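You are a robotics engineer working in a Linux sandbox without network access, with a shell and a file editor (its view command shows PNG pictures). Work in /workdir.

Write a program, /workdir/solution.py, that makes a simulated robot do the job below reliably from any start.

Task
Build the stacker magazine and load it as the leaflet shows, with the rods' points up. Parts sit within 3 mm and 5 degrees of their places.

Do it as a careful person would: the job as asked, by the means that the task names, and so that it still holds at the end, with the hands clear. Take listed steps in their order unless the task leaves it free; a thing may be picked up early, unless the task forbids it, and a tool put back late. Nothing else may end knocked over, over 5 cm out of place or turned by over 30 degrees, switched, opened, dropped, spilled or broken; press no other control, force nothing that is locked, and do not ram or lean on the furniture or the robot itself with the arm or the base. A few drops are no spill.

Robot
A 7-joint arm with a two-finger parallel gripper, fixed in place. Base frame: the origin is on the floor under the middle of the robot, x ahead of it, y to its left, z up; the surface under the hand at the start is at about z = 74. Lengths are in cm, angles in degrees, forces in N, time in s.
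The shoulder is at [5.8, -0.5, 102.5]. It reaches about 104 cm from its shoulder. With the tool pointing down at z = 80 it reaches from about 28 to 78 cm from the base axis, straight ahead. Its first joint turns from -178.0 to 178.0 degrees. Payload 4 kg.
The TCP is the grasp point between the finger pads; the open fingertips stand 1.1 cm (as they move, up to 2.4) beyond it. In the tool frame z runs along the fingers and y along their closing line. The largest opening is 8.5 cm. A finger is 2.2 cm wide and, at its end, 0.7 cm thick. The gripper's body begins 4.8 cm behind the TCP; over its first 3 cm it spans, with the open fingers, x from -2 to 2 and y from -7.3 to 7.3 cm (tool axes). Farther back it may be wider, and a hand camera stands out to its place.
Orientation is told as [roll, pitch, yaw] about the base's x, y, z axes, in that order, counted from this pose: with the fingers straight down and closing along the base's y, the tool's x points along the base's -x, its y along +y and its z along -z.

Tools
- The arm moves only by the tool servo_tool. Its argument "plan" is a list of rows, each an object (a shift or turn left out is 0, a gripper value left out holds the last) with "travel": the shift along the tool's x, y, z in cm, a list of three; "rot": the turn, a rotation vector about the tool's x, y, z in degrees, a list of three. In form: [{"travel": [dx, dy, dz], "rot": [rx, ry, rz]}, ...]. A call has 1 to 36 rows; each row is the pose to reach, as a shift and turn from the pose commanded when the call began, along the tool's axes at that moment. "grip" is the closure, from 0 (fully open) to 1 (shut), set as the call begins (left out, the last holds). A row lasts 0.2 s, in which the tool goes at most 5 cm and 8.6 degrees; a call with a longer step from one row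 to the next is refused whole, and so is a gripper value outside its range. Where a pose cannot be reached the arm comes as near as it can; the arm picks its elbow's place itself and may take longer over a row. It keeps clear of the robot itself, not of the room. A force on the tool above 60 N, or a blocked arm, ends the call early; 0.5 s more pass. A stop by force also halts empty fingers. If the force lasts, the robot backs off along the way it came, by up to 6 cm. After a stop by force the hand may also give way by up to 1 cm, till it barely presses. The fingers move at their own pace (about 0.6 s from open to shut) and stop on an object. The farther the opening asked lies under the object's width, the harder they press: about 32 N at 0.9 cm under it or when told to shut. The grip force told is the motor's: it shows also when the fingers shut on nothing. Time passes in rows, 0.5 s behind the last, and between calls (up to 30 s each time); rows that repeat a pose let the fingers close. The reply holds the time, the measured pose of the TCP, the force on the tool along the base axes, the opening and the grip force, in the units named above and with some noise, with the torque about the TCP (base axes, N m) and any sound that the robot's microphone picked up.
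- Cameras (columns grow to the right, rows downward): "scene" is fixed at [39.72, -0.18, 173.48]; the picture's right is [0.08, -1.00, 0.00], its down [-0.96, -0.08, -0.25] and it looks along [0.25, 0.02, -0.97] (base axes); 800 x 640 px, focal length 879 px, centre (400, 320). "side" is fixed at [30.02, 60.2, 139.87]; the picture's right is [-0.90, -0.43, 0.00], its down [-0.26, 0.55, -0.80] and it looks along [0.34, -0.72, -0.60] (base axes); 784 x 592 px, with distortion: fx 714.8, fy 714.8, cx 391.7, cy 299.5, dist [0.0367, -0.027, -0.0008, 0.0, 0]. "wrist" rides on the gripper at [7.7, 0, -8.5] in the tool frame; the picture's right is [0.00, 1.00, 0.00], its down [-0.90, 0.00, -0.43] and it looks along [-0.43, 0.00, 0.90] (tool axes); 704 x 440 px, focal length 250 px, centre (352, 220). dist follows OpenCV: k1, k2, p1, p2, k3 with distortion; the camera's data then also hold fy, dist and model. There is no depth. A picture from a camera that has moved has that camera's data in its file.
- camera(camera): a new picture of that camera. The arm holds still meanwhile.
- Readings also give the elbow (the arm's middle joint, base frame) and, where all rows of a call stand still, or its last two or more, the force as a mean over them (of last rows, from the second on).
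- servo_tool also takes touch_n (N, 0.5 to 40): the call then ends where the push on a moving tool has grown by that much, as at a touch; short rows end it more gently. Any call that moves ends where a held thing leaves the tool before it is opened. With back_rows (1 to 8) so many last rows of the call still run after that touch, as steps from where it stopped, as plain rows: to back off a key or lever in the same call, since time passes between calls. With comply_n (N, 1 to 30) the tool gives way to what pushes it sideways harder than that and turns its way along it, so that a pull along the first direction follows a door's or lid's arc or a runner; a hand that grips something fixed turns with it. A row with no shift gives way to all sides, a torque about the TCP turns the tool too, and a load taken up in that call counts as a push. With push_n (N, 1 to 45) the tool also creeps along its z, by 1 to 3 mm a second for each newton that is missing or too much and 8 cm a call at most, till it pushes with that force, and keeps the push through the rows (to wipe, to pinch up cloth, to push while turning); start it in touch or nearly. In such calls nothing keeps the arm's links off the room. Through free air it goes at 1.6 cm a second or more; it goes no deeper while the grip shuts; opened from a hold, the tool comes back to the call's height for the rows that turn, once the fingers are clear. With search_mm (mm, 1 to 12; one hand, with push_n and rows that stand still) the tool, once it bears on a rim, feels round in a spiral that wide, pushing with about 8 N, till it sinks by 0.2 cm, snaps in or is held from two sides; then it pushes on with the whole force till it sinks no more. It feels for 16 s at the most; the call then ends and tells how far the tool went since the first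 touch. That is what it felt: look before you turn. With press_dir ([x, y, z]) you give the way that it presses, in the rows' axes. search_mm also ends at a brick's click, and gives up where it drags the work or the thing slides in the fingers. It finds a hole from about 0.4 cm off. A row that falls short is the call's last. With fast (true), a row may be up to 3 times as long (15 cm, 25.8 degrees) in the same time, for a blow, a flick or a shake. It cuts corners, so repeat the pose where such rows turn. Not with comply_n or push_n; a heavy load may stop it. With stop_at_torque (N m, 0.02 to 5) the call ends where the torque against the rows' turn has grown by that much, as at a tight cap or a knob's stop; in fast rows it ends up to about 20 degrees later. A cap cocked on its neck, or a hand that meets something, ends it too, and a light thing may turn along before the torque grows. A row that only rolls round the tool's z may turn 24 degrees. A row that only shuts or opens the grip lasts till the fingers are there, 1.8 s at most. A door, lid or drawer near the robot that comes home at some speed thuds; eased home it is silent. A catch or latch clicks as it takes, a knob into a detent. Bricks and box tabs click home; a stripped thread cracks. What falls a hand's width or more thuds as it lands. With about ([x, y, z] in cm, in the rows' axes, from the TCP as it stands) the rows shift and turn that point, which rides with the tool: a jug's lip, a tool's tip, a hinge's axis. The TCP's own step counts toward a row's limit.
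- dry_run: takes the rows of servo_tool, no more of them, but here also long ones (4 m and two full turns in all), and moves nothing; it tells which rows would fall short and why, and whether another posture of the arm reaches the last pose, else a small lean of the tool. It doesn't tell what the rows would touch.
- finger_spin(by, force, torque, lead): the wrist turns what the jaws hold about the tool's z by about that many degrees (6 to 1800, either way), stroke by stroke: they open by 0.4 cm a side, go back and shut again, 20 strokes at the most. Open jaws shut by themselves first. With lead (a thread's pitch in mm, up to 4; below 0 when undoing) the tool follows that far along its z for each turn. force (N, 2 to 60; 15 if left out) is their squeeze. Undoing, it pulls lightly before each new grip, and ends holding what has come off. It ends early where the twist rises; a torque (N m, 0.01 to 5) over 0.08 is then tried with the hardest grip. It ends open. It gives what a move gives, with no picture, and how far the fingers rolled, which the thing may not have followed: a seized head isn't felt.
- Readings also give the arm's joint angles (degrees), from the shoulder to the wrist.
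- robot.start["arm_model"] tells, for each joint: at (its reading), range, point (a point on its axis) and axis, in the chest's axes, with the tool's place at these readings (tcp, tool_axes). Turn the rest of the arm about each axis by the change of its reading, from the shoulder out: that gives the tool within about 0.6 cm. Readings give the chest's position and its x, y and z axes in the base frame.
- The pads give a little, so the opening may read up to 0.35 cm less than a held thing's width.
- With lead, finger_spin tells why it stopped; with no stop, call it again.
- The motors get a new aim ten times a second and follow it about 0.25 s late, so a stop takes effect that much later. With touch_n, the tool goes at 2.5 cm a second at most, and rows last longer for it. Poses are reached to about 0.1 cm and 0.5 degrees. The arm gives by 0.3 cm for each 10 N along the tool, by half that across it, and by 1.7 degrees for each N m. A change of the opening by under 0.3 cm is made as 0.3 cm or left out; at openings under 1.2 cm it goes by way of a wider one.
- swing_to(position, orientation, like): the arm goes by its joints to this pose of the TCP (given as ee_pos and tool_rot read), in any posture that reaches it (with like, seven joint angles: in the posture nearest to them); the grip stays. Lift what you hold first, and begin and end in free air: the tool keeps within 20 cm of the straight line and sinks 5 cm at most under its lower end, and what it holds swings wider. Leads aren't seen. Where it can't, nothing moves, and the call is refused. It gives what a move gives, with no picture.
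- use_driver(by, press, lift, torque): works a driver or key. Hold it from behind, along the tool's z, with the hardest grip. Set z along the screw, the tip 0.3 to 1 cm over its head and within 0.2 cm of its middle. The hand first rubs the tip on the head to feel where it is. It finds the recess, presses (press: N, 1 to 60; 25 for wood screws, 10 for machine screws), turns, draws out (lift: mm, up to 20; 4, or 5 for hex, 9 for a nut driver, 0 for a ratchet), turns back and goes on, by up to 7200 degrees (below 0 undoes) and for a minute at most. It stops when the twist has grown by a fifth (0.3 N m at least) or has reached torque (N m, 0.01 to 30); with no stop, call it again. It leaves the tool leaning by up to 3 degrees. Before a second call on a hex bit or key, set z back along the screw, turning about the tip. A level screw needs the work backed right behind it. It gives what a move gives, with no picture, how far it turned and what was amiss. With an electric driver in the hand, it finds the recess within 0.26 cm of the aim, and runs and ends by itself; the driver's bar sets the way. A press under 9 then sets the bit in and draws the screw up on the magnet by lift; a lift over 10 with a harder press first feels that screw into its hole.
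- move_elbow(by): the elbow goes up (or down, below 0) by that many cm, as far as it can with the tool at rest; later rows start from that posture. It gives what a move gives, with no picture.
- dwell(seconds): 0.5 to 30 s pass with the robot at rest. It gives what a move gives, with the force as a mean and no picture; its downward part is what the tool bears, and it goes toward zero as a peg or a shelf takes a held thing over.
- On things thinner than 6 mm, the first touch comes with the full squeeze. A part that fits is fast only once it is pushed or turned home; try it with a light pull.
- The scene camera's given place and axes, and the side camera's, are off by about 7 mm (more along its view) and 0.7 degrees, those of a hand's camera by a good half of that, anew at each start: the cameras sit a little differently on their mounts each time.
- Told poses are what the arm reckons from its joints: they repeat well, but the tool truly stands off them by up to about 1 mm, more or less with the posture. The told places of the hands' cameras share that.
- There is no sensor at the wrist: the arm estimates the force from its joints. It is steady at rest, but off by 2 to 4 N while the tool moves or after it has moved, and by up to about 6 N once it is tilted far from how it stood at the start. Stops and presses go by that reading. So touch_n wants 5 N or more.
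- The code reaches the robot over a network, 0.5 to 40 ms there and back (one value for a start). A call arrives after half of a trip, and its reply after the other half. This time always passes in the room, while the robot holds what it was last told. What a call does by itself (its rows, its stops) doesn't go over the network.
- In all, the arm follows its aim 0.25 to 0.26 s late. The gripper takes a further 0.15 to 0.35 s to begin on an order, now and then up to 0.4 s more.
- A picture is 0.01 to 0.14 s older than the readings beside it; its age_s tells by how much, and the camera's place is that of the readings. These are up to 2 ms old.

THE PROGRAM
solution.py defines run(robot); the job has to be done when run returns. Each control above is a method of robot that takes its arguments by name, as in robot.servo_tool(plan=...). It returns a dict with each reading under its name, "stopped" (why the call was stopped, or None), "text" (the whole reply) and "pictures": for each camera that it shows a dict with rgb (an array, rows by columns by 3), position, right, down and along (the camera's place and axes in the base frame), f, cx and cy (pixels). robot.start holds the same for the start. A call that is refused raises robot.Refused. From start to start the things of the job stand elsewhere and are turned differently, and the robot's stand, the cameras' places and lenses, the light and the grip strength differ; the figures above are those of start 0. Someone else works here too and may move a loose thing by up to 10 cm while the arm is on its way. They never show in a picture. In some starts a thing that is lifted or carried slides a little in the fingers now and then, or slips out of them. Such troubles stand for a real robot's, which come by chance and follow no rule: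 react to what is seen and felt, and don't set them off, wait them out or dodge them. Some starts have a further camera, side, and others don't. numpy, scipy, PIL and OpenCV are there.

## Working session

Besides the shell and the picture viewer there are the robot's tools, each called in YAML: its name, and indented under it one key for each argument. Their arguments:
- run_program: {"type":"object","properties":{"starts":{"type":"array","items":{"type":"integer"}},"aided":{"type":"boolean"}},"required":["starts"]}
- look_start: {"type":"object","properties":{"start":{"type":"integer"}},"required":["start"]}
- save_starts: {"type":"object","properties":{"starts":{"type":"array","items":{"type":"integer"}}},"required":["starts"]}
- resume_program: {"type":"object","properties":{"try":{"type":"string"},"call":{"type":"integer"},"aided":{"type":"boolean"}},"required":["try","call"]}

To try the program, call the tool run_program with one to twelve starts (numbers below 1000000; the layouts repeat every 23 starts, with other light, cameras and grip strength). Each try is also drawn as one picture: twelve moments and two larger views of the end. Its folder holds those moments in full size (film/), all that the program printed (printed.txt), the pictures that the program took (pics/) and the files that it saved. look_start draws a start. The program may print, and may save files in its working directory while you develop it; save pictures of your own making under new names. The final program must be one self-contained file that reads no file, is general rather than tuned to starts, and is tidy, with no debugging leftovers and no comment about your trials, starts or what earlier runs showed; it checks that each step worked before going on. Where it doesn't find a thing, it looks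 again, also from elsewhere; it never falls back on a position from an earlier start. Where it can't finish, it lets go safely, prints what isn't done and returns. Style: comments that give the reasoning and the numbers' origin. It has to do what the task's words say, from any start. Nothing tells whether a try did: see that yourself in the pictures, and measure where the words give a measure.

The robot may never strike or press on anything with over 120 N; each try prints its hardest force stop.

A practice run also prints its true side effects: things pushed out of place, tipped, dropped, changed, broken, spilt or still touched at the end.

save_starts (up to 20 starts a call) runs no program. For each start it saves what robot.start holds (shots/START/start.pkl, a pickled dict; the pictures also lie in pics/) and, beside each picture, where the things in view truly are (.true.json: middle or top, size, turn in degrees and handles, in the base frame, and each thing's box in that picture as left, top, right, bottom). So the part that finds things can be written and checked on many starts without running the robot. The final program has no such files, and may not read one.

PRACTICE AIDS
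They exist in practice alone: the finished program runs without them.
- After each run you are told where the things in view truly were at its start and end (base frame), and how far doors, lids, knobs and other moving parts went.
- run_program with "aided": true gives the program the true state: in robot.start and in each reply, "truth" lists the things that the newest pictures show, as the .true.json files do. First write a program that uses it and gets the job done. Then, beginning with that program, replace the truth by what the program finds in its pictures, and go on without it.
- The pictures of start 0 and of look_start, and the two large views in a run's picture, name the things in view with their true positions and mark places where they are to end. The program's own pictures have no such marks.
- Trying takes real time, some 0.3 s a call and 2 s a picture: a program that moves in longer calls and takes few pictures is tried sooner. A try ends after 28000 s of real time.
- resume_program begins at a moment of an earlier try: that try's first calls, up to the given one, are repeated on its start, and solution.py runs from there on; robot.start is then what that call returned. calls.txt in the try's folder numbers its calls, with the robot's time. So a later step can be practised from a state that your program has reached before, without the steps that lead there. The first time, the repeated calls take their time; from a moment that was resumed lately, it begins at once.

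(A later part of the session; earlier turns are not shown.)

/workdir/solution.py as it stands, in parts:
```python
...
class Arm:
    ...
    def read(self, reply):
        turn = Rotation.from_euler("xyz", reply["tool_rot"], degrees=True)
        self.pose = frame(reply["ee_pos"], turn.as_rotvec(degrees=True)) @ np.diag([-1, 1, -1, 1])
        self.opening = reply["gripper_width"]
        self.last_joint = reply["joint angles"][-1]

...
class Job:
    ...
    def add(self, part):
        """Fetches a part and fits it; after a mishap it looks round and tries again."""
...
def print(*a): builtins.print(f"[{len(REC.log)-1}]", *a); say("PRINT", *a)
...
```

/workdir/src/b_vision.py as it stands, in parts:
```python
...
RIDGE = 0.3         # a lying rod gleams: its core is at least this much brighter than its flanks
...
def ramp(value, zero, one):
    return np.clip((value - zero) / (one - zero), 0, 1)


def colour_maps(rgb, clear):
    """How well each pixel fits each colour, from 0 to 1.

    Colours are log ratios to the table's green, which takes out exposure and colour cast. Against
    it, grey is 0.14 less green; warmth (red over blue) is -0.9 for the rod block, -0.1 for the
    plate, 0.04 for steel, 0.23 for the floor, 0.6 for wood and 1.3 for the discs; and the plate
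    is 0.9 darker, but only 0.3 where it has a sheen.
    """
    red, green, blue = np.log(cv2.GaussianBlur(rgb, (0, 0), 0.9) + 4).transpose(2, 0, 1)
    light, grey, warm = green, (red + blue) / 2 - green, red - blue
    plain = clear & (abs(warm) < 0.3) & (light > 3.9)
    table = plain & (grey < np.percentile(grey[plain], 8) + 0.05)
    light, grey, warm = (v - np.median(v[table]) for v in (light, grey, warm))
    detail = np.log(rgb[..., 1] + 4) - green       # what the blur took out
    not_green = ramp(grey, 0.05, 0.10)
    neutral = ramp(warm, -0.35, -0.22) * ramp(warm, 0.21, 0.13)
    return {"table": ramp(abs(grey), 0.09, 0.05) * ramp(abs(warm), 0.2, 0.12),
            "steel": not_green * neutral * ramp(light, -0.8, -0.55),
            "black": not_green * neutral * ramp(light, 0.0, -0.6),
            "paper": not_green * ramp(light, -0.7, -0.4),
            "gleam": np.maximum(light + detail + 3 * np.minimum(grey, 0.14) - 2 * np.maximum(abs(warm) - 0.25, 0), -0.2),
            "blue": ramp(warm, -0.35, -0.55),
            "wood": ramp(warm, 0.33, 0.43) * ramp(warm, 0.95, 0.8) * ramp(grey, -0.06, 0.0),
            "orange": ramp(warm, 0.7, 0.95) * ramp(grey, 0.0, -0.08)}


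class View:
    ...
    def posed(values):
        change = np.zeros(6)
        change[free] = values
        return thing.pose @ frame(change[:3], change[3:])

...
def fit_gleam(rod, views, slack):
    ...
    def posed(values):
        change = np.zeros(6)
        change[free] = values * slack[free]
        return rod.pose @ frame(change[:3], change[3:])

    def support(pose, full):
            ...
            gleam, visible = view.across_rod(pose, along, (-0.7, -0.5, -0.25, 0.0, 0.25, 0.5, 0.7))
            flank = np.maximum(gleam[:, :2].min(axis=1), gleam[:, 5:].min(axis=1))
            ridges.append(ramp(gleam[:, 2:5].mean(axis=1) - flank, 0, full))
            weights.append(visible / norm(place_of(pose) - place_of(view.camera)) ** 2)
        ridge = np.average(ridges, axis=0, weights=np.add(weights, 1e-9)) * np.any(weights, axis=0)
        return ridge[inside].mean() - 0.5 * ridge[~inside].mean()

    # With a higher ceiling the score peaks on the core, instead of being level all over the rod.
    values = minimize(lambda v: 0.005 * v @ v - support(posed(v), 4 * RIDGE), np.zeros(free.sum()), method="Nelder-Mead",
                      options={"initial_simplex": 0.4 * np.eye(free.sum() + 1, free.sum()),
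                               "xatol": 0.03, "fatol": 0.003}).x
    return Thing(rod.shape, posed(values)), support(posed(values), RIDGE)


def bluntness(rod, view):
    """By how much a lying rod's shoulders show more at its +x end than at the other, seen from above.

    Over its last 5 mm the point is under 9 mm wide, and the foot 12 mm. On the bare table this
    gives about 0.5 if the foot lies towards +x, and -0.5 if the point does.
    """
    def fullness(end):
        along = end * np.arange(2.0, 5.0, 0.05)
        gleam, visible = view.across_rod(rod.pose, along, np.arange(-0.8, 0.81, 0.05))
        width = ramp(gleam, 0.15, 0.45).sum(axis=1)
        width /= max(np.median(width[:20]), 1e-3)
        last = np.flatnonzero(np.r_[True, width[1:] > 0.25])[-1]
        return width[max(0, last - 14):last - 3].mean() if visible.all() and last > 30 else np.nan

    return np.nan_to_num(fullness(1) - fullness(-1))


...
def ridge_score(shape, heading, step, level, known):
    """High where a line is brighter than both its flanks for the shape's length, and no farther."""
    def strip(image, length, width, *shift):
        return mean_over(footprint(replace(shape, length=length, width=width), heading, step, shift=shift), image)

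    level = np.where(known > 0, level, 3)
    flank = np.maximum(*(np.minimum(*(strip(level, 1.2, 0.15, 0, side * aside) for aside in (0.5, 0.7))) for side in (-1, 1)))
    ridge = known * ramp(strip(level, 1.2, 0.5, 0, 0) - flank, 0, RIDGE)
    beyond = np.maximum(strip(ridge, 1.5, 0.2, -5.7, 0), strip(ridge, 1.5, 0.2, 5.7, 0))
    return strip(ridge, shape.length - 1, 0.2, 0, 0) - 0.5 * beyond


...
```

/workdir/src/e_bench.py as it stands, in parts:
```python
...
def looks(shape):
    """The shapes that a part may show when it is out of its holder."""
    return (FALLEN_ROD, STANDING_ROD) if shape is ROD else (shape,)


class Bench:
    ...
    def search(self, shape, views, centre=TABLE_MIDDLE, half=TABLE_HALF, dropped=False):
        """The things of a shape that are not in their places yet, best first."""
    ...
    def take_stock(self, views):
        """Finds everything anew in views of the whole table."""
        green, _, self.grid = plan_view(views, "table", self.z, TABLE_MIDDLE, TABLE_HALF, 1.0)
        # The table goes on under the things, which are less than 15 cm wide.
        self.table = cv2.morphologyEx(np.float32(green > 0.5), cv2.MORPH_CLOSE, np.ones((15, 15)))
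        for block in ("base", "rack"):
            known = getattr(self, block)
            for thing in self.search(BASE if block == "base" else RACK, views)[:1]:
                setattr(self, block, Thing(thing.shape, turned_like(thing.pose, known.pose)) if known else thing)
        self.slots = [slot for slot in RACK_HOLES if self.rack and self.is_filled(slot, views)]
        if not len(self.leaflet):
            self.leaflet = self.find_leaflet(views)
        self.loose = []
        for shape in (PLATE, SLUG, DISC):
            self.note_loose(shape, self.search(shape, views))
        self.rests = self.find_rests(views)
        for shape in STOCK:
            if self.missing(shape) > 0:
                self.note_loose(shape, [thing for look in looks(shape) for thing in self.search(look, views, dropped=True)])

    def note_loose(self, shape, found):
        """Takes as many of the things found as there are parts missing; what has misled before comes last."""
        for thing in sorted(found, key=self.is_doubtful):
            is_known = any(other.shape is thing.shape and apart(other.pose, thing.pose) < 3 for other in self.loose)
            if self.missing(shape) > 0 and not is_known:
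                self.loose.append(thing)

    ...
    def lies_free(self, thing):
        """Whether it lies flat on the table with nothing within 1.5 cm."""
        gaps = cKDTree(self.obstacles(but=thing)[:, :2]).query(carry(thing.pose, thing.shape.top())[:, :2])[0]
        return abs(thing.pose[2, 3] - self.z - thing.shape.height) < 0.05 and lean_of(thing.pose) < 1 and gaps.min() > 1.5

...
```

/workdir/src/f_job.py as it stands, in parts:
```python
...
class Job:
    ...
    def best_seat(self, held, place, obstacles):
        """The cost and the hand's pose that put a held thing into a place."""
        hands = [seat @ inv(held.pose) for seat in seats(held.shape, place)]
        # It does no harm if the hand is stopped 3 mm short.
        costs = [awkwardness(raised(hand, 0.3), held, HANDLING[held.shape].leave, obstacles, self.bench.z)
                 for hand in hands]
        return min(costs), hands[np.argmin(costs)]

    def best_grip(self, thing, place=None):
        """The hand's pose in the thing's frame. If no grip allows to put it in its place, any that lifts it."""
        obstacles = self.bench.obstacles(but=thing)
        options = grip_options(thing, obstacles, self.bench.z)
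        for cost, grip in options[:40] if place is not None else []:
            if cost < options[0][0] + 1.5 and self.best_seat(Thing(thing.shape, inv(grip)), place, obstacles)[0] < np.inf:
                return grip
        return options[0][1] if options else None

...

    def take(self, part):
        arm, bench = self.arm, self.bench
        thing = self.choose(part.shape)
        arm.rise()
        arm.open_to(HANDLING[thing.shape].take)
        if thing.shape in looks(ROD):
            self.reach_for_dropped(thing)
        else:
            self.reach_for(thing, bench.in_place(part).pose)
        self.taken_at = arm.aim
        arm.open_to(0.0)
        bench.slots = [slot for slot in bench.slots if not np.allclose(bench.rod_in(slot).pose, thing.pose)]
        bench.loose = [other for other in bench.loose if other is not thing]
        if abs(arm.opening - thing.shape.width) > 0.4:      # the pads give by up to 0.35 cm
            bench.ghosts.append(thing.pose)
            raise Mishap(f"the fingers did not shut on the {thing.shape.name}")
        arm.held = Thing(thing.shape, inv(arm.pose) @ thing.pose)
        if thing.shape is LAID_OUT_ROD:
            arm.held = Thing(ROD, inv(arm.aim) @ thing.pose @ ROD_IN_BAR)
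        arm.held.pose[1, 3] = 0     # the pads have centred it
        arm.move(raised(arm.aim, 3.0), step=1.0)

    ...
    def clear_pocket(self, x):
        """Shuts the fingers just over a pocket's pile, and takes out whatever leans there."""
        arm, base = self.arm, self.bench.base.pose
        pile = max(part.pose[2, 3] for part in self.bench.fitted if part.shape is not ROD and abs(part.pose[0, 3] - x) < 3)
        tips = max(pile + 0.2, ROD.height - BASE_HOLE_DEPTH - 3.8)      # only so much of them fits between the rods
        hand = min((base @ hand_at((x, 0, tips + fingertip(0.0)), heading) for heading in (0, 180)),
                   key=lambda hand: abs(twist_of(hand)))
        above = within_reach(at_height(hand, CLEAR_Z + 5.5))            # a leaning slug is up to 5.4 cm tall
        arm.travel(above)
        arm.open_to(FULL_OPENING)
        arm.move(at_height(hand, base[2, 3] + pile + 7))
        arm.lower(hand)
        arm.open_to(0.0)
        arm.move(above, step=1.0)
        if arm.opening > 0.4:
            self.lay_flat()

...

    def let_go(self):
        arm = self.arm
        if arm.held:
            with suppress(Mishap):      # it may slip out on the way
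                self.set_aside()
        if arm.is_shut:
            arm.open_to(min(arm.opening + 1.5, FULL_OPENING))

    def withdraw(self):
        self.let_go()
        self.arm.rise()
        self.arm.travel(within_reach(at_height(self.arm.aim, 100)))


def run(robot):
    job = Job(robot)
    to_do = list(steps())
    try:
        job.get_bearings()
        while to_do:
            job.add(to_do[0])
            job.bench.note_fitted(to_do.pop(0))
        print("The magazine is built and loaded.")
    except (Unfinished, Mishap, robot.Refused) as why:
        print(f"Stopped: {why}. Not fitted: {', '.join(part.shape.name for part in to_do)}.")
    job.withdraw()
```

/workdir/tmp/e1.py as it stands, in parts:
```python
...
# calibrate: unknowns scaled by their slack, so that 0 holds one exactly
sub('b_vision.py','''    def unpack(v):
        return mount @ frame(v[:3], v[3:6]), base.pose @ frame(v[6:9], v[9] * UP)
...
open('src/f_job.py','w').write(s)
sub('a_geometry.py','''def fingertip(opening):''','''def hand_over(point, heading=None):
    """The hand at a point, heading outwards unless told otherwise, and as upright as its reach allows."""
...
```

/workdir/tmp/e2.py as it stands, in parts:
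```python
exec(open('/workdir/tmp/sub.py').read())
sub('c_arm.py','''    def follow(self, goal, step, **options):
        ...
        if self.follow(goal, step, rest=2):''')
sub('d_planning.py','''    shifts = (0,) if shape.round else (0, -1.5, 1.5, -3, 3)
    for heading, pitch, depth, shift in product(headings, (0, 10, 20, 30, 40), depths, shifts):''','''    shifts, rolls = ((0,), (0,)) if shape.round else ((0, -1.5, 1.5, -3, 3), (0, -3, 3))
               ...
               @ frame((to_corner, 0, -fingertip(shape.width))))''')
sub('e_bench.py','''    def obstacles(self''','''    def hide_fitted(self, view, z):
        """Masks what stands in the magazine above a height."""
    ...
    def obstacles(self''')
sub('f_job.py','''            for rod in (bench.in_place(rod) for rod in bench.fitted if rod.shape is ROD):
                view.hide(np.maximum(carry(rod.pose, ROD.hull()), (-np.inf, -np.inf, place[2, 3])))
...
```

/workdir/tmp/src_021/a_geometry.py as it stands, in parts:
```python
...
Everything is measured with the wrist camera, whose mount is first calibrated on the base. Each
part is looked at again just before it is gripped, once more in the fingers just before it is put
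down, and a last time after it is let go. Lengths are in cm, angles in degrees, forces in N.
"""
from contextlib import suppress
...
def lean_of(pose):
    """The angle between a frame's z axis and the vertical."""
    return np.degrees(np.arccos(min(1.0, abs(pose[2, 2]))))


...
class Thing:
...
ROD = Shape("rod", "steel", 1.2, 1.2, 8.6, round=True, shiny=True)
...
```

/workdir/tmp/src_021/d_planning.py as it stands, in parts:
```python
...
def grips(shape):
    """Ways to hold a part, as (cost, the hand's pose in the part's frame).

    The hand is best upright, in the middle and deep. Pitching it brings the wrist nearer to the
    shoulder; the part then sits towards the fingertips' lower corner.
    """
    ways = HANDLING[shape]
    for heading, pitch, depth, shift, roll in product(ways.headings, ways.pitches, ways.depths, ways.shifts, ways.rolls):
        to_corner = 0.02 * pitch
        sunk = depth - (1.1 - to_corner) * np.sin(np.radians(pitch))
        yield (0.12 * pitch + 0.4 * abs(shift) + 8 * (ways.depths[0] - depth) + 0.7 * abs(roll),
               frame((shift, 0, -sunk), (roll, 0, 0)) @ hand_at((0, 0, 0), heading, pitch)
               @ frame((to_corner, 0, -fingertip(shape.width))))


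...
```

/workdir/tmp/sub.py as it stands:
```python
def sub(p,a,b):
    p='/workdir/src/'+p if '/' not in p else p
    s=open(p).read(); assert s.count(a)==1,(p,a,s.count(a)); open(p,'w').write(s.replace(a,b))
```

View /workdir/tmp/o.png

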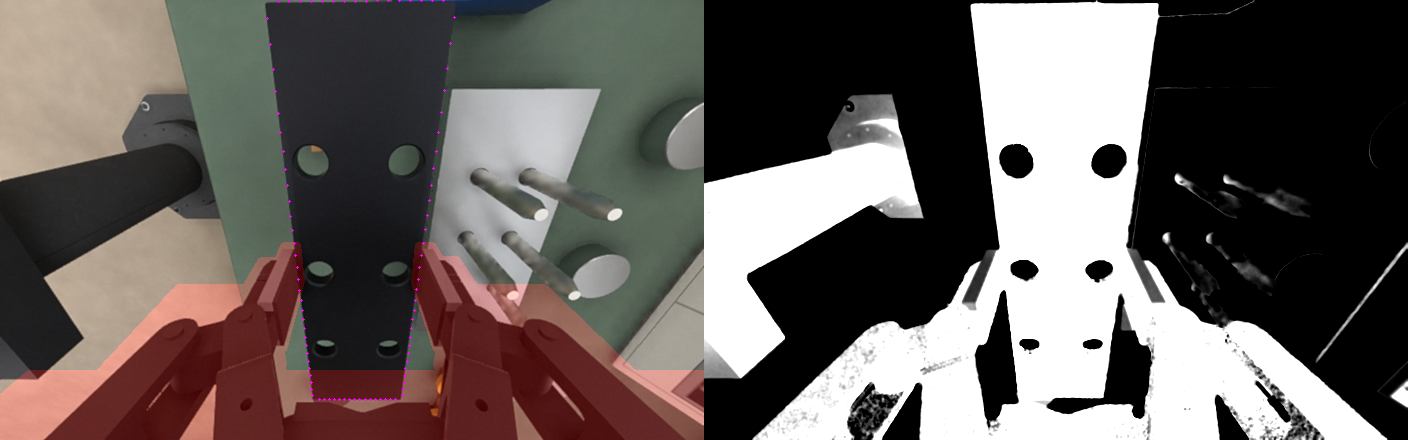

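```bash
cd /workdir && python - <<'E'
exec(open('tmp/sub.py').read())
sub('a_geometry.py','''part is looked at again just before it is gripped, once more in the fingers just before it is put
down, and a last time after it is let go. Lengths are in cm, angles in degrees, forces in N.
''','''part is looked at again just before it is gripped, the base just before the part is put in, and
the part's seat is checked by sight or touch after it is let go. After any mishap the whole table
is surveyed anew, and a dropped part is picked up from wherever it lies.

Lengths are in cm, angles in degrees, forces in N.
''')
sub('b_vision.py','''    not_green = ramp(grey, 0.05, 0.10)
''','''    tint = np.maximum(abs(warm) - 0.25, 0)
    not_green = ramp(grey, 0.05, 0.10)
''')
sub('b_vision.py','''np.maximum(light + detail + 3 * np.minimum(grey, 0.14) - 2 * np.maximum(abs(warm) - 0.25, 0), -0.2)''','''np.maximum(light + detail + 3 * np.minimum(grey, 0.14) - 2 * tint, -0.2)''')
sub('b_vision.py','''    values = minimize(lambda v: 0.005 * v @ v - support(posed(v), 4 * RIDGE), np.zeros(free.sum()), method="Nelder-Mead",
                      options={"initial_simplex": 0.4 * np.eye(free.sum() + 1, free.sum()),
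                               "xatol": 0.03, "fatol": 0.003}).x
''','''    simplex = 0.4 * np.eye(free.sum() + 1, free.sum())
    values = minimize(lambda v: 0.005 * v @ v - support(posed(v), 4 * RIDGE), simplex[-1], method="Nelder-Mead",
                      options={"initial_simplex": simplex, "xatol": 0.03, "fatol": 0.003}).x
''')
sub('b_vision.py','''    flank = np.maximum(*(np.minimum(*(strip(level, 1.2, 0.15, 0, side * aside) for aside in (0.5, 0.7))) for side in (-1, 1)))
''','''    flank = np.maximum(*(np.minimum(strip(level, 1.2, 0.15, 0, side * 0.5), strip(level, 1.2, 0.15, 0, side * 0.7))
                         for side in (-1, 1)))
''')
sub('b_vision.py','''    gives about 0.5 if the foot lies towards +x, and -0.5 if the point does.''','''    gives 0.1 to 0.3 if the foot lies towards +x, and as much below 0 if the point does.''')
sub('d_planning.py','''    for heading, pitch, depth, shift, roll in product(ways.headings, ways.pitches, ways.depths, ways.shifts, ways.rolls):''','''    for heading, pitch, depth, shift, roll in product(ways.headings, ways.pitches, ways.depths,
                                                      ways.shifts, ways.rolls):''')
sub('e_bench.py','''                self.note_loose(shape, [thing for look in looks(shape) for thing in self.search(look, views, dropped=True)])''','''                self.note_loose(shape, [thing for look in looks(shape)
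                                        for thing in self.search(look, views, dropped=True)])''')
sub('e_bench.py','''        return abs(thing.pose[2, 3] - self.z - thing.shape.height) < 0.05 and lean_of(thing.pose) < 1 and gaps.min() > 1.5''','''        is_flat = abs(thing.pose[2, 3] - self.z - thing.shape.height) < 0.05 and lean_of(thing.pose) < 1
        return is_flat and gaps.min() > 1.5''')
sub('f_job.py','''        for cost, grip in options[:40] if place is not None else []:
            if cost < options[0][0] + 1.5 and self.best_seat(Thing(thing.shape, inv(grip)), place, obstacles)[0] < np.inf:
                return grip
''','''        good = [grip for cost, grip in options[:40] if cost < options[0][0] + 1.5]
        for grip in good if place is not None else []:
            if self.best_seat(Thing(thing.shape, inv(grip)), place, obstacles)[0] < np.inf:
                return grip
''')
sub('f_job.py','''        pile = max(part.pose[2, 3] for part in self.bench.fitted if part.shape is not ROD and abs(part.pose[0, 3] - x) < 3)
''','''        pile = max(part.pose[2, 3] for part in self.bench.fitted
                   if part.shape is not ROD and abs(part.pose[0, 3] - x) < 3)
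''')
sub('f_job.py','''    job.withdraw()''','''    with suppress(Mishap, robot.Refused):       # an arm that is stopped here stays where it is
        job.withdraw()''')
sub('f_job.py','''    def withdraw(self):
''','''    def withdraw(self):
        """Leaves the hand empty, open and well above everything."""
''')
sub('f_job.py','''    def let_go(self):
''','''    def let_go(self):
        """Empties the hand without dropping anything."""
''')
sub('f_job.py','''    def take(self, part):
''','''    def take(self, part):
        """Grips a part of this kind, checks its width in the fingers, and lifts it."""
''')
E
./build.sh; awk 'length>120{print FILENAME":"FNR": "length}' solution.py; python -m pyflakes solution.py 2>&1 | head; grep -n -i -E "trial|debug|start [0-9]|run [0-9]|earlier|truth|open\(|pickle" solution.py
```

```text
1554 solution.py
python3.13: No module named pyflakes
```

```bash
cd /workdir && cp -r src tmp/src_030 && python - <<'E'
import ast,re
s=open('solution.py').read(); t=ast.parse(s)
names=set()
for n in ast.walk(t):
    if isinstance(n,(ast.FunctionDef,ast.ClassDef)): names.add(n.name)
    if isinstance(n,ast.alias): names.add(n.asname or n.name)
    if isinstance(n,ast.Name) and isinstance(n.ctx,ast.Store) and n.id.isupper(): names.add(n.id)
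print([n for n in names if len(re.findall(r'\b'+n+r'\b',s))<2])
for f in ast.walk(t):
    if isinstance(f,ast.FunctionDef):
        st={n.id for n in ast.walk(f) if isinstance(n,ast.Name) and isinstance(n.ctx,ast.Store)}
        ld={n.id for n in ast.walk(f) if isinstance(n,ast.Name) and isinstance(n.ctx,ast.Load)}
        un=(st|{a.arg for a in f.args.args})-ld-{'_','self'}
        if un: print(f.name,un)
E
```

```text
['run']
```

run_program:
  starts: [1015,1016,1018,1019,1020,1022,1024,1026,1027,1029,1030,1031]

```text
start 1015: the program ran to its end; ended at 651 s after 361 calls; force stops 0; side effects: none; picture: runs/030_start1015/film.png
truly, at the start (base frame, cm): guide rod middle [56.9, 29.2, 78.9], turned -77.0 degrees; guide rod middle [57.9, 24.7, 78.9], turned -77.0 degrees; guide rod middle [59.0, 20.2, 78.9], turned -77.0 degrees; guide rod middle [61.6, 30.3, 78.9], turned -77.0 degrees; guide rod middle [62.6, 25.8, 78.9], turned -77.0 degrees; guide rod middle [63.7, 21.3, 78.9], turned -77.0 degrees; lift plate middle [63.9, 4.5, 75.6], turned -96.0 degrees; sawn slug middle [53.2, 10.5, 75.0], turned -81.0 degrees; sawn slug middle [65.5, -12.8, 75.0], turned -8.0 degrees; spacer disc middle [77.5, -12.9, 75.6], turned -110.0 degrees; sawn slug middle [87.1, -20.6, 75.0], turned 134.0 degrees; sawn slug middle [65.2, -25.5, 75.0], turned 105.0 degrees; spacer disc middle [74.7, -20.7, 75.6], turned -110.0 degrees; pad rest middle [76.1, -16.8, 74.6], turned -110.0 degrees; magazine base middle [74.5, 5.0, 75.3], turned -90.0 degrees
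truly, at the end (base frame, cm): guide rod middle [76.4, -0.3, 79.1], turned -91.0 degrees; guide rod middle [76.3, 5.1, 79.1], turned -108.0 degrees; guide rod middle [76.3, 10.3, 79.1], turned -109.0 degrees; guide rod middle [72.7, -0.2, 79.1], turned -104.0 degrees; guide rod middle [72.7, 5.0, 79.1], turned -149.0 degrees; guide rod middle [72.7, 10.2, 79.1], turned -134.0 degrees; lift plate middle [74.6, 5.0, 77.0], turned -90.0 degrees; sawn slug middle [74.6, 7.7, 78.4], turned -7.0 degrees; sawn slug middle [74.6, 2.5, 78.4], turned 99.0 degrees; spacer disc middle [74.9, 2.4, 79.8], turned -35.0 degrees; sawn slug middle [74.6, 2.5, 81.2], turned -124.0 degrees; sawn slug middle [74.5, 7.7, 81.2], turned -157.0 degrees; spacer disc middle [74.5, 7.6, 79.8], turned 40.0 degrees; magazine base middle [74.5, 5.0, 75.3], turned -90.0 degrees; plate rest middle [63.9, 4.5, 74.6], turned -96.0 degrees; pad rest middle [76.1, -16.8, 74.6], turned -110.0 degrees
the rod slipped out of the fingers; looking again
the rod slipped out of the fingers; looking again
the slug slipped out of the fingers; looking again
the spacer disc slipped out of the fingers; looking again
The magazine is built and loaded.

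start 1016: the program ran to its end; ended at 602 s after 327 calls; force stops 0; side effects: none; picture: runs/030_start1016/film.png
truly, at the start (base frame, cm): guide rod middle [49.3, 23.6, 78.9], turned -53.0 degrees; guide rod middle [52.1, 19.9, 78.9], turned -53.0 degrees; guide rod middle [54.9, 16.2, 78.9], turned -53.0 degrees; guide rod middle [53.2, 26.4, 78.9], turned -53.0 degrees; guide rod middle [55.9, 22.8, 78.9], turned -53.0 degrees; guide rod middle [58.7, 19.1, 78.9], turned -53.0 degrees; lift plate middle [50.5, 0.5, 75.1], turned -122.0 degrees; sawn slug middle [60.3, -16.3, 75.0], turned 42.0 degrees; sawn slug middle [78.1, -2.7, 75.0], turned 56.0 degrees; spacer disc middle [72.1, -16.4, 75.6], turned -62.0 degrees; sawn slug middle [45.9, -28.4, 75.0], turned 64.0 degrees; sawn slug middle [50.5, -19.4, 75.0], turned -108.0 degrees; spacer disc middle [76.1, -23.8, 75.6], turned -62.0 degrees; plate rest middle [52.5, 0.0, 74.6], turned -90.0 degrees; magazine base middle [64.5, 0.0, 75.3], turned -90.0 degrees; rod block middle [54.0, 21.3, 75.5], turned -53.0 degrees
truly, at the end (base frame, cm): guide rod middle [66.3, 5.2, 79.1], turned -45.0 degrees; guide rod middle [66.4, 0.0, 79.1], turned -90.0 degrees; guide rod middle [66.3, -5.2, 79.1], turned -120.0 degrees; guide rod middle [62.7, 5.2, 79.1], turned -30.0 degrees; guide rod middle [62.7, 0.0, 79.1], turned -30.0 degrees; guide rod middle [62.7, -5.2, 79.1], turned -77.0 degrees; lift plate middle [64.5, 0.0, 77.0], turned 90.0 degrees; sawn slug middle [64.5, 2.5, 81.2], turned 175.0 degrees; sawn slug middle [64.6, -2.6, 81.2], turned -34.0 degrees; spacer disc middle [64.5, 2.7, 79.8], turned 56.0 degrees; sawn slug middle [64.6, -2.5, 78.4], turned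 6.0 degrees; sawn slug middle [64.5, 2.6, 78.4], turned 12.0 degrees; spacer disc middle [64.5, -2.5, 79.8], turned -137.0 degrees; magazine base middle [64.5, 0.0, 75.3], turned -90.0 degrees; plate rest middle [52.5, 0.0, 74.6], turned -90.0 degrees; pad rest middle [74.1, -20.1, 74.6], turned -62.0 degrees
The magazine is built and loaded.

start 1018: the program ran to its end; ended at 684 s after 362 calls; force stops 0; side effects: none; picture: runs/030_start1018/film.png
truly, at the start (base frame, cm): guide rod middle [62.6, 36.5, 78.9], turned -89.0 degrees; guide rod middle [62.7, 31.9, 78.9], turned -89.0 degrees; guide rod middle [62.8, 27.3, 78.9], turned -89.0 degrees; guide rod middle [67.4, 36.6, 78.9], turned -89.0 degrees; guide rod middle [67.5, 32.0, 78.9], turned -89.0 degrees; guide rod middle [67.6, 27.4, 78.9], turned -89.0 degrees; lift plate middle [55.9, 10.8, 75.6], turned 85.0 degrees; sawn slug middle [81.4, 5.4, 75.0], turned -96.0 degrees; sawn slug middle [83.4, 18.1, 75.0], turned -66.0 degrees; spacer disc middle [71.2, -11.3, 75.6], turned -98.0 degrees; sawn slug middle [55.5, -13.4, 75.0], turned -72.0 degrees; sawn slug middle [82.9, -11.6, 75.0], turned -110.0 degrees; spacer disc middle [70.0, -19.7, 75.6], turned -98.0 degrees; plate rest middle [57.5, 10.0, 74.6], turned -90.0 degrees; magazine base middle [69.5, 10.0, 75.3], turned -90.0 degrees
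truly, at the end (base frame, cm): guide rod middle [71.3, 4.8, 79.1], turned 55.0 degrees; guide rod middle [71.3, 10.0, 79.1], turned -91.0 degrees; guide rod middle [71.3, 15.3, 79.1], turned -131.0 degrees; guide rod middle [67.7, 4.8, 79.1], turned -107.0 degrees; guide rod middle [67.7, 10.0, 79.1], turned -120.0 degrees; guide rod middle [67.7, 15.2, 79.1], turned -135.0 degrees; lift plate middle [69.5, 10.0, 77.0], turned 90.0 degrees; sawn slug middle [69.5, 7.4, 78.4], turned 9.0 degrees; sawn slug middle [69.6, 7.5, 81.2], turned 9.0 degrees; spacer disc middle [69.5, 12.6, 79.8], turned -38.0 degrees; sawn slug middle [69.5, 12.7, 78.4], turned 35.0 degrees; sawn slug middle [69.6, 12.6, 81.2], turned -6.0 degrees; spacer disc middle [69.6, 7.4, 79.8], turned 37.0 degrees; magazine base middle [69.5, 10.0, 75.3], turned -90.0 degrees; plate rest middle [57.5, 10.0, 74.6], turned -90.0 degrees; pad rest middle [70.6, -15.5, 74.6], turned -98.0 degrees
the rod slipped out of the fingers; looking again
the rod slipped out of the fingers; looking again
The magazine is built and loaded.

start 1019: the program ran to its end; ended at 604 s after 330 calls; force stops 0; side effects: none; picture: runs/030_start1019/film.png
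truly, at the start (base frame, cm): guide rod middle [59.8, 36.7, 78.9], turned -89.0 degrees; guide rod middle [59.9, 32.1, 78.9], turned -89.0 degrees; guide rod middle [59.9, 27.5, 78.9], turned -89.0 degrees; guide rod middle [64.6, 36.7, 78.9], turned -89.0 degrees; guide rod middle [64.7, 32.1, 78.9], turned -89.0 degrees; guide rod middle [64.7, 27.5, 78.9], turned -89.0 degrees; lift plate middle [54.6, 12.3, 75.2], turned 53.0 degrees; sawn slug middle [53.2, -3.1, 75.0], turned -15.0 degrees; sawn slug middle [81.9, 13.4, 75.0], turned 83.0 degrees; spacer disc middle [76.5, -10.0, 75.6], turned -62.0 degrees; sawn slug middle [65.8, -11.5, 75.0], turned -83.0 degrees; sawn slug middle [60.5, -27.2, 75.0], turned 45.0 degrees; spacer disc middle [80.4, -17.4, 75.6], turned -62.0 degrees; rod block middle [62.3, 32.1, 75.5], turned -89.0 degrees; plate rest middle [57.0, 9.9, 74.6], turned -91.0 degrees; magazine base middle [69.5, 10.0, 75.3], turned -90.0 degrees
truly, at the end (base frame, cm): guide rod middle [67.7, 15.2, 79.1], turned -106.0 degrees; guide rod middle [71.3, 10.0, 79.1], turned -90.0 degrees; guide rod middle [71.3, 15.2, 79.1], turned -120.0 degrees; guide rod middle [67.7, 4.8, 79.1], turned -105.0 degrees; guide rod middle [67.7, 10.0, 79.1], turned -150.0 degrees; guide rod middle [71.3, 4.8, 79.1], turned -105.0 degrees; lift plate middle [69.5, 10.0, 77.0], turned 90.0 degrees; sawn slug middle [69.5, 12.8, 78.4], turned 91.0 degrees; sawn slug middle [69.5, 7.4, 81.2], turned 158.0 degrees; spacer disc middle [69.5, 12.6, 79.8], turned 27.0 degrees; sawn slug middle [69.5, 7.5, 78.4], turned 22.0 degrees; sawn slug middle [69.6, 12.6, 81.2], turned 165.0 degrees; spacer disc middle [69.5, 7.4, 79.8], turned 42.0 degrees; magazine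 base middle [69.5, 10.0, 75.3], turned -90.0 degrees; plate rest middle [57.0, 9.9, 74.6], turned -91.0 degrees; pad rest middle [78.5, -13.7, 74.6], turned -62.0 degrees
the fingers did not shut on the slug; looking again
The magazine is built and loaded.

start 1020: the program ran to its end; ended at 791 s after 442 calls; force stops 0; side effects: none; picture: runs/030_start1020/film.png
truly, at the start (base frame, cm): guide rod middle [46.1, 26.2, 78.9], turned -79.0 degrees; guide rod middle [47.0, 21.7, 78.9], turned -79.0 degrees; guide rod middle [47.9, 17.2, 78.9], turned -79.0 degrees; guide rod middle [50.9, 27.1, 78.9], turned -79.0 degrees; guide rod middle [51.7, 22.6, 78.9], turned -79.0 degrees; guide rod middle [52.6, 18.1, 78.9], turned -79.0 degrees; lift plate middle [44.2, -5.2, 74.4], turned 93.0 degrees; sawn slug middle [54.8, -32.8, 75.0], turned -20.0 degrees; sawn slug middle [79.4, 3.3, 75.0], turned -111.0 degrees; spacer disc middle [76.5, -15.5, 75.6], turned -85.0 degrees; sawn slug middle [85.0, -25.6, 75.0], turned 25.0 degrees; sawn slug middle [53.6, -15.6, 75.0], turned 139.0 degrees; spacer disc middle [77.2, -23.9, 75.6], turned -85.0 degrees; rod block middle [49.4, 22.2, 75.5], turned -79.0 degrees; plate rest middle [52.5, 0.0, 74.6], turned -90.0 degrees; magazine base middle [64.5, 0.0, 75.3], turned -90.0 degrees
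truly, at the end (base frame, cm): guide rod middle [66.3, -5.2, 79.1], turned -150.0 degrees; guide rod middle [66.3, 0.0, 79.1], turned -91.0 degrees; guide rod middle [66.3, 5.2, 79.1], turned -146.0 degrees; guide rod middle [62.7, -5.2, 79.1], turned -104.0 degrees; guide rod middle [62.7, 0.0, 79.1], turned -150.0 degrees; guide rod middle [62.7, 5.2, 79.1], turned -149.0 degrees; lift plate middle [64.5, 0.0, 77.0], turned -90.0 degrees; sawn slug middle [64.6, -2.6, 78.4], turned -81.0 degrees; sawn slug middle [64.6, 2.6, 81.2], turned -23.0 degrees; spacer disc middle [64.5, 2.7, 79.8], turned 174.0 degrees; sawn slug middle [64.5, -2.5, 81.2], turned -51.0 degrees; sawn slug middle [64.5, 2.6, 78.4], turned -116.0 degrees; spacer disc middle [64.5, -2.6, 79.8], turned -161.0 degrees; magazine base middle [64.5, 0.0, 75.3], turned -90.0 degrees; plate rest middle [52.5, 0.0, 74.6], turned -90.0 degrees; pad rest middle [76.9, -19.7, 74.6], turned -85.0 degrees
the rod slipped out of the fingers; looking again
the spacer disc slipped out of the fingers; looking again
the spacer disc slipped out of the fingers; looking again
the slug slipped out of the fingers; looking again
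The magazine is built and loaded.

start 1022: the program ran to its end; ended at 491 s after 271 calls; force stops 0; side effects: none; picture: runs/030_start1022/film.png
truly, at the start (base frame, cm): guide rod middle [65.6, 35.5, 78.9], turned -59.0 degrees; guide rod middle [68.0, 31.6, 78.9], turned -59.0 degrees; guide rod middle [70.4, 27.6, 78.9], turned -59.0 degrees; guide rod middle [69.7, 38.0, 78.9], turned -59.0 degrees; guide rod middle [72.1, 34.1, 78.9], turned -59.0 degrees; guide rod middle [74.5, 30.1, 78.9], turned -59.0 degrees; lift plate middle [54.4, 0.8, 75.6], turned -93.0 degrees; sawn slug middle [53.0, 21.3, 75.0], turned -42.0 degrees; sawn slug middle [77.6, 5.7, 75.0], turned -43.0 degrees; spacer disc middle [70.9, -10.5, 75.6], turned -69.0 degrees; sawn slug middle [44.0, 4.9, 75.0], turned -78.0 degrees; sawn slug middle [60.1, -14.9, 75.0], turned -179.0 degrees; spacer disc middle [73.9, -18.3, 75.6], turned -69.0 degrees; pad rest middle [72.4, -14.4, 74.6], turned -69.0 degrees; magazine base middle [64.5, 10.0, 75.3], turned -90.0 degrees
truly, at the end (base frame, cm): guide rod middle [66.3, 15.2, 79.1], turned -36.0 degrees; guide rod middle [66.3, 10.0, 79.1], turned -32.0 degrees; guide rod middle [66.3, 4.8, 79.1], turned -45.0 degrees; guide rod middle [62.7, 15.3, 79.1], turned -60.0 degrees; guide rod middle [62.6, 10.1, 79.1], turned -74.0 degrees; guide rod middle [62.7, 4.8, 79.1], turned -75.0 degrees; lift plate middle [64.5, 10.0, 77.0], turned -90.0 degrees; sawn slug middle [64.5, 7.6, 78.4], turned 19.0 degrees; sawn slug middle [64.5, 7.4, 81.2], turned 47.0 degrees; spacer disc middle [64.4, 12.7, 79.8], turned 51.0 degrees; sawn slug middle [64.5, 12.6, 78.4], turned 12.0 degrees; sawn slug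 middle [64.5, 12.6, 81.2], turned -74.0 degrees; spacer disc middle [64.4, 7.5, 79.8], turned 36.0 degrees; magazine base middle [64.5, 10.0, 75.3], turned -90.0 degrees; plate rest middle [54.4, 0.8, 74.6], turned -93.0 degrees; pad rest middle [72.4, -14.4, 74.6], turned -69.0 degrees
The magazine is built and loaded.

start 1024: the program ran to its end; ended at 4 s after 2 calls; force stops 0; side effects: none; picture: runs/030_start1024/film.png
truly, at the start (base frame, cm): guide rod middle [51.3, 33.8, 78.9], turned -118.0 degrees; guide rod middle [49.1, 29.7, 78.9], turned -118.0 degrees; guide rod middle [47.0, 25.6, 78.9], turned -118.0 degrees; guide rod middle [55.5, 31.5, 78.9], turned -118.0 degrees; guide rod middle [53.4, 27.5, 78.9], turned -118.0 degrees; guide rod middle [51.2, 23.4, 78.9], turned -118.0 degrees; lift plate middle [43.0, 3.3, 75.6], turned -102.0 degrees; sawn slug middle [72.3, 3.1, 75.0], turned 177.0 degrees; sawn slug middle [55.0, -26.6, 75.0], turned 75.0 degrees; spacer disc middle [63.4, -18.0, 75.6], turned -89.0 degrees; sawn slug middle [54.6, -12.6, 75.0], turned 120.0 degrees; sawn slug middle [71.4, -33.3, 75.0], turned -151.0 degrees; spacer disc middle [63.7, -26.4, 75.6], turned -89.0 degrees; magazine base middle [59.5, 5.0, 75.3], turned -90.0 degrees; pad rest middle [63.6, -22.2, 74.6], turned -89.0 degrees
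truly, at the end (base frame, cm): guide rod middle [51.3, 33.8, 78.9], turned -118.0 degrees; guide rod middle [49.1, 29.7, 78.9], turned -118.0 degrees; guide rod middle [47.0, 25.6, 78.9], turned -118.0 degrees; guide rod middle [55.5, 31.5, 78.9], turned -118.0 degrees; guide rod middle [53.4, 27.5, 78.9], turned -118.0 degrees; guide rod middle [51.2, 23.4, 78.9], turned -118.0 degrees; lift plate middle [43.0, 3.3, 75.6], turned -102.0 degrees; sawn slug middle [72.3, 3.1, 75.0], turned 177.0 degrees; sawn slug middle [55.0, -26.6, 75.0], turned 75.0 degrees; spacer disc middle [63.4, -18.0, 75.6], turned -89.0 degrees; sawn slug middle [54.6, -12.6, 75.0], turned 120.0 degrees; sawn slug middle [71.4, -33.3, 75.0], turned -151.0 degrees; spacer disc middle [63.7, -26.4, 75.6], turned -89.0 degrees; pad rest middle [63.6, -22.2, 74.6], turned -89.0 degrees; magazine base middle [59.5, 5.0, 75.3], turned -90.0 degrees
Stopped: the arm was stopped on its way. Not fitted: rod, rod, rod, rod, rod, rod, lift plate, slug, slug, spacer disc, spacer disc, slug, slug.

start 1026: the program ran to its end; ended at 495 s after 274 calls; force stops 0; side effects: none; picture: runs/030_start1026/film.png
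truly, at the start (base frame, cm): guide rod middle [46.7, 40.8, 78.9], turned -85.0 degrees; guide rod middle [47.1, 36.2, 78.9], turned -85.0 degrees; guide rod middle [47.6, 31.6, 78.9], turned -85.0 degrees; guide rod middle [51.5, 41.2, 78.9], turned -85.0 degrees; guide rod middle [51.9, 36.7, 78.9], turned -85.0 degrees; guide rod middle [52.3, 32.1, 78.9], turned -85.0 degrees; lift plate middle [43.8, 14.8, 75.6], turned -92.0 degrees; sawn slug middle [67.1, 9.1, 75.0], turned -75.0 degrees; sawn slug middle [35.1, 4.3, 75.0], turned 151.0 degrees; spacer disc middle [71.8, -1.7, 75.6], turned -95.0 degrees; sawn slug middle [43.1, -17.4, 75.0], turned -59.0 degrees; sawn slug middle [41.3, -6.7, 75.0], turned -100.0 degrees; spacer disc middle [71.0, -10.1, 75.6], turned -95.0 degrees; rod block middle [49.5, 36.4, 75.5], turned -85.0 degrees; plate rest middle [43.8, 14.8, 74.6], turned -92.0 degrees
truly, at the end (base frame, cm): guide rod middle [52.7, 20.2, 79.1], turned -105.0 degrees; guide rod middle [56.3, 15.1, 79.1], turned -90.0 degrees; guide rod middle [56.3, 20.2, 79.1], turned -120.0 degrees; guide rod middle [52.7, 9.8, 79.1], turned -120.0 degrees; guide rod middle [52.7, 15.0, 79.1], turned -149.0 degrees; guide rod middle [56.3, 9.8, 79.1], turned -105.0 degrees; lift plate middle [54.5, 15.0, 77.0], turned -90.0 degrees; sawn slug middle [54.5, 12.4, 81.2], turned 15.0 degrees; sawn slug middle [54.5, 17.7, 78.4], turned -134.0 degrees; spacer disc middle [54.5, 12.4, 79.8], turned 55.0 degrees; sawn slug middle [54.5, 17.6, 81.2], turned 61.0 degrees; sawn slug middle [54.6, 12.5, 78.4], turned 6.0 degrees; spacer disc middle [54.5, 17.7, 79.8], turned 40.0 degrees; magazine base middle [54.5, 15.0, 75.3], turned -90.0 degrees; plate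 rest middle [43.9, 14.8, 74.6], turned -92.0 degrees; rod block middle [49.5, 36.4, 75.5], turned -85.0 degrees
The magazine is built and loaded.

start 1027: the program ran to its end; ended at 500 s after 272 calls; force stops 0; side effects: none; picture: runs/030_start1027/film.png
truly, at the start (base frame, cm): guide rod middle [52.5, 29.3, 78.9], turned -63.0 degrees; guide rod middle [54.6, 25.2, 78.9], turned -63.0 degrees; guide rod middle [56.6, 21.1, 78.9], turned -63.0 degrees; guide rod middle [56.7, 31.5, 78.9], turned -63.0 degrees; guide rod middle [58.8, 27.4, 78.9], turned -63.0 degrees; guide rod middle [60.9, 23.3, 78.9], turned -63.0 degrees; lift plate middle [80.8, 10.3, 74.4], turned -99.0 degrees; sawn slug middle [60.5, -12.4, 75.0], turned 47.0 degrees; sawn slug middle [58.4, -31.9, 75.0], turned -68.0 degrees; spacer disc middle [73.6, -11.7, 75.6], turned -66.0 degrees; sawn slug middle [50.4, -20.1, 75.0], turned 81.0 degrees; sawn slug middle [60.9, -22.2, 75.0], turned -174.0 degrees; spacer disc middle [77.0, -19.4, 75.6], turned -66.0 degrees
truly, at the end (base frame, cm): guide rod middle [71.3, -0.2, 79.1], turned -135.0 degrees; guide rod middle [71.3, 10.2, 79.1], turned -120.0 degrees; guide rod middle [71.3, 5.0, 79.1], turned -46.0 degrees; guide rod middle [67.7, -0.2, 79.1], turned -84.0 degrees; guide rod middle [67.7, 10.2, 79.1], turned -135.0 degrees; guide rod middle [67.7, 5.0, 79.1], turned -90.0 degrees; lift plate middle [69.5, 5.0, 77.0], turned -90.0 degrees; sawn slug middle [69.6, 2.4, 78.4], turned 152.0 degrees; sawn slug middle [69.6, 2.4, 81.2], turned 51.0 degrees; spacer disc middle [69.6, 7.6, 79.8], turned 54.0 degrees; sawn slug middle [69.6, 7.6, 78.4], turned -159.0 degrees; sawn slug middle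 [69.6, 7.5, 81.2], turned -68.0 degrees; spacer disc middle [69.6, 2.4, 79.8], turned 39.0 degrees; magazine base middle [69.5, 5.0, 75.3], turned -90.0 degrees; plate rest middle [57.5, 5.0, 74.6], turned -90.0 degrees; pad rest middle [75.3, -15.6, 74.6], turned -66.0 degrees
The magazine is built and loaded.

start 1029: the program ran to its end; ended at 507 s after 274 calls; force stops 0; side effects: none; picture: runs/030_start1029/film.png
truly, at the start (base frame, cm): guide rod middle [50.1, 32.1, 78.9], turned -89.0 degrees; guide rod middle [50.2, 27.5, 78.9], turned -89.0 degrees; guide rod middle [50.3, 22.9, 78.9], turned -89.0 degrees; guide rod middle [54.9, 32.2, 78.9], turned -89.0 degrees; guide rod middle [55.0, 27.6, 78.9], turned -89.0 degrees; guide rod middle [55.1, 23.0, 78.9], turned -89.0 degrees; lift plate middle [40.4, -4.3, 74.4], turned -95.0 degrees; sawn slug middle [59.3, -32.9, 75.0], turned 106.0 degrees; sawn slug middle [71.8, -16.1, 75.0], turned 176.0 degrees; spacer disc middle [61.2, -11.5, 75.6], turned -91.0 degrees; sawn slug middle [53.8, -14.8, 75.0], turned 89.0 degrees; sawn slug middle [78.4, -26.6, 75.0], turned 39.0 degrees; spacer disc middle [61.1, -19.9, 75.6], turned -91.0 degrees; pad rest middle [61.2, -15.7, 74.6], turned -91.0 degrees
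truly, at the end (base frame, cm): guide rod middle [57.7, 10.3, 79.1], turned -105.0 degrees; guide rod middle [61.3, 5.0, 79.1], turned -88.0 degrees; guide rod middle [61.3, 10.3, 79.1], turned -119.0 degrees; guide rod middle [57.7, -0.2, 79.1], turned -120.0 degrees; guide rod middle [57.7, 5.0, 79.1], turned -149.0 degrees; guide rod middle [61.3, -0.2, 79.1], turned 165.0 degrees; lift plate middle [59.5, 5.1, 77.0], turned 90.0 degrees; sawn slug middle [59.5, 2.5, 78.4], turned -134.0 degrees; sawn slug middle [59.5, 7.8, 81.2], turned -80.0 degrees; spacer disc middle [59.6, 7.8, 79.8], turned 45.0 degrees; sawn slug middle [59.5, 7.8, 78.4], turned -165.0 degrees; sawn slug middle [59.5, 2.4, 81.2], turned 144.0 degrees; spacer disc middle [59.5, 2.3, 79.8], turned 44.0 degrees; magazine base middle [59.5, 5.0, 75.3], turned -90.0 degrees; plate rest middle [47.5, 5.0, 74.6], turned -90.0 degrees; leaflet middle [83.4, 10.7, 87.3], turned -88.0 degrees
The magazine is built and loaded.

start 1030: the program ran to its end; ended at 588 s after 335 calls; force stops 0; side effects: none; picture: runs/030_start1030/film.png
truly, at the start (base frame, cm): guide rod middle [61.2, 44.2, 78.9], turned -73.0 degrees; guide rod middle [62.5, 39.8, 78.9], turned -73.0 degrees; guide rod middle [63.9, 35.4, 78.9], turned -73.0 degrees; guide rod middle [65.8, 45.6, 78.9], turned -73.0 degrees; guide rod middle [67.1, 41.2, 78.9], turned -73.0 degrees; guide rod middle [68.5, 36.8, 78.9], turned -73.0 degrees; lift plate middle [41.1, 20.3, 74.4], turned 87.0 degrees; sawn slug middle [45.0, 0.6, 75.0], turned -178.0 degrees; sawn slug middle [77.5, -11.0, 75.0], turned 120.0 degrees; spacer disc middle [66.8, -5.7, 75.6], turned -73.0 degrees; sawn slug middle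 [54.4, -16.3, 75.0], turned 169.0 degrees; sawn slug middle [72.2, 16.2, 75.0], turned -27.0 degrees; spacer disc middle [69.3, -13.7, 75.6], turned -73.0 degrees; pad rest middle [68.0, -9.7, 74.6], turned -73.0 degrees; magazine base middle [59.5, 15.0, 75.3], turned -90.0 degrees; plate rest middle [47.5, 15.0, 74.6], turned -90.0 degrees
truly, at the end (base frame, cm): guide rod middle [61.3, 9.8, 79.1], turned -90.0 degrees; guide rod middle [61.3, 15.0, 79.1], turned -106.0 degrees; guide rod middle [61.3, 20.2, 79.1], turned -120.0 degrees; guide rod middle [57.7, 9.8, 79.1], turned -90.0 degrees; guide rod middle [57.7, 15.0, 79.1], turned -89.0 degrees; guide rod middle [57.7, 20.2, 79.1], turned -120.0 degrees; lift plate middle [59.5, 15.0, 77.0], turned 90.0 degrees; sawn slug middle [59.5, 17.6, 78.4], turned -85.0 degrees; sawn slug middle [59.5, 12.5, 81.2], turned -135.0 degrees; spacer disc middle [59.5, 17.7, 79.8], turned 62.0 degrees; sawn slug middle [59.6, 12.4, 78.4], turned -83.0 degrees; sawn slug middle [59.5, 17.6, 81.2], turned 48.0 degrees; spacer disc middle [59.6, 12.4, 79.8], turned 32.0 degrees; magazine base middle [59.5, 15.0, 75.3], turned -90.0 degrees; plate rest middle [47.5, 15.0, 74.6], turned -90.0 degrees; pad rest middle [68.0, -9.7, 74.6], turned -73.0 degrees
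the lift plate slipped out of the fingers; looking again
the slug slipped out of the fingers; looking again
The magazine is built and loaded.

start 1031: the program ran to its end; ended at 678 s after 384 calls; force stops 0; side effects: none; picture: runs/030_start1031/film.png
truly, at the start (base frame, cm): guide rod middle [52.1, 41.3, 78.9], turned -95.0 degrees; guide rod middle [51.6, 36.7, 78.9], turned -95.0 degrees; guide rod middle [51.2, 32.1, 78.9], turned -95.0 degrees; guide rod middle [56.8, 40.8, 78.9], turned -95.0 degrees; guide rod middle [56.4, 36.2, 78.9], turned -95.0 degrees; guide rod middle [56.0, 31.7, 78.9], turned -95.0 degrees; lift plate middle [44.3, 17.3, 75.1], turned -72.0 degrees; sawn slug middle [41.5, -0.7, 75.0], turned 1.0 degrees; sawn slug middle [56.6, -20.8, 75.0], turned 95.0 degrees; spacer disc middle [66.3, -6.4, 75.6], turned -104.0 degrees; sawn slug middle [48.0, -18.9, 75.0], turned 36.0 degrees; sawn slug middle [50.3, -7.1, 75.0], turned -135.0 degrees; spacer disc middle [64.2, -14.6, 75.6], turned -104.0 degrees; pad rest middle [65.2, -10.5, 74.6], turned -104.0 degrees; magazine base middle [59.5, 15.0, 75.3], turned -90.0 degrees; plate rest middle [47.7, 18.3, 74.6], turned -86.0 degrees
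truly, at the end (base frame, cm): guide rod middle [57.7, 20.2, 79.1], turned -120.0 degrees; guide rod middle [61.3, 15.0, 79.1], turned -83.0 degrees; guide rod middle [61.3, 20.2, 79.1], turned -120.0 degrees; guide rod middle [57.7, 9.8, 79.1], turned -135.0 degrees; guide rod middle [57.7, 15.0, 79.1], turned -150.0 degrees; guide rod middle [61.3, 9.8, 79.1], turned -103.0 degrees; lift plate middle [59.5, 15.0, 77.0], turned -90.0 degrees; sawn slug middle [59.5, 17.6, 78.4], turned 91.0 degrees; sawn slug middle [59.5, 12.4, 81.2], turned -162.0 degrees; spacer disc middle [59.6, 12.4, 79.8], turned -41.0 degrees; sawn slug middle [59.5, 17.6, 81.2], turned 158.0 degrees; sawn slug middle [59.5, 12.4, 78.4], turned -30.0 degrees; spacer disc middle [59.5, 17.7, 79.8], turned 46.0 degrees; magazine base middle [59.5, 15.0, 75.3], turned -90.0 degrees; leaflet middle [78.7, 25.0, 87.3], turned -90.0 degrees; plate rest middle [47.7, 18.3, 74.6], turned -86.0 degrees
the rod is not where it was; looking again
the rod is not where it was; looking again
the slug slipped out of the fingers; looking again
the slug slipped out of the fingers; looking again
the fingers did not shut on the slug; looking again
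The magazine is built and loaded.
```

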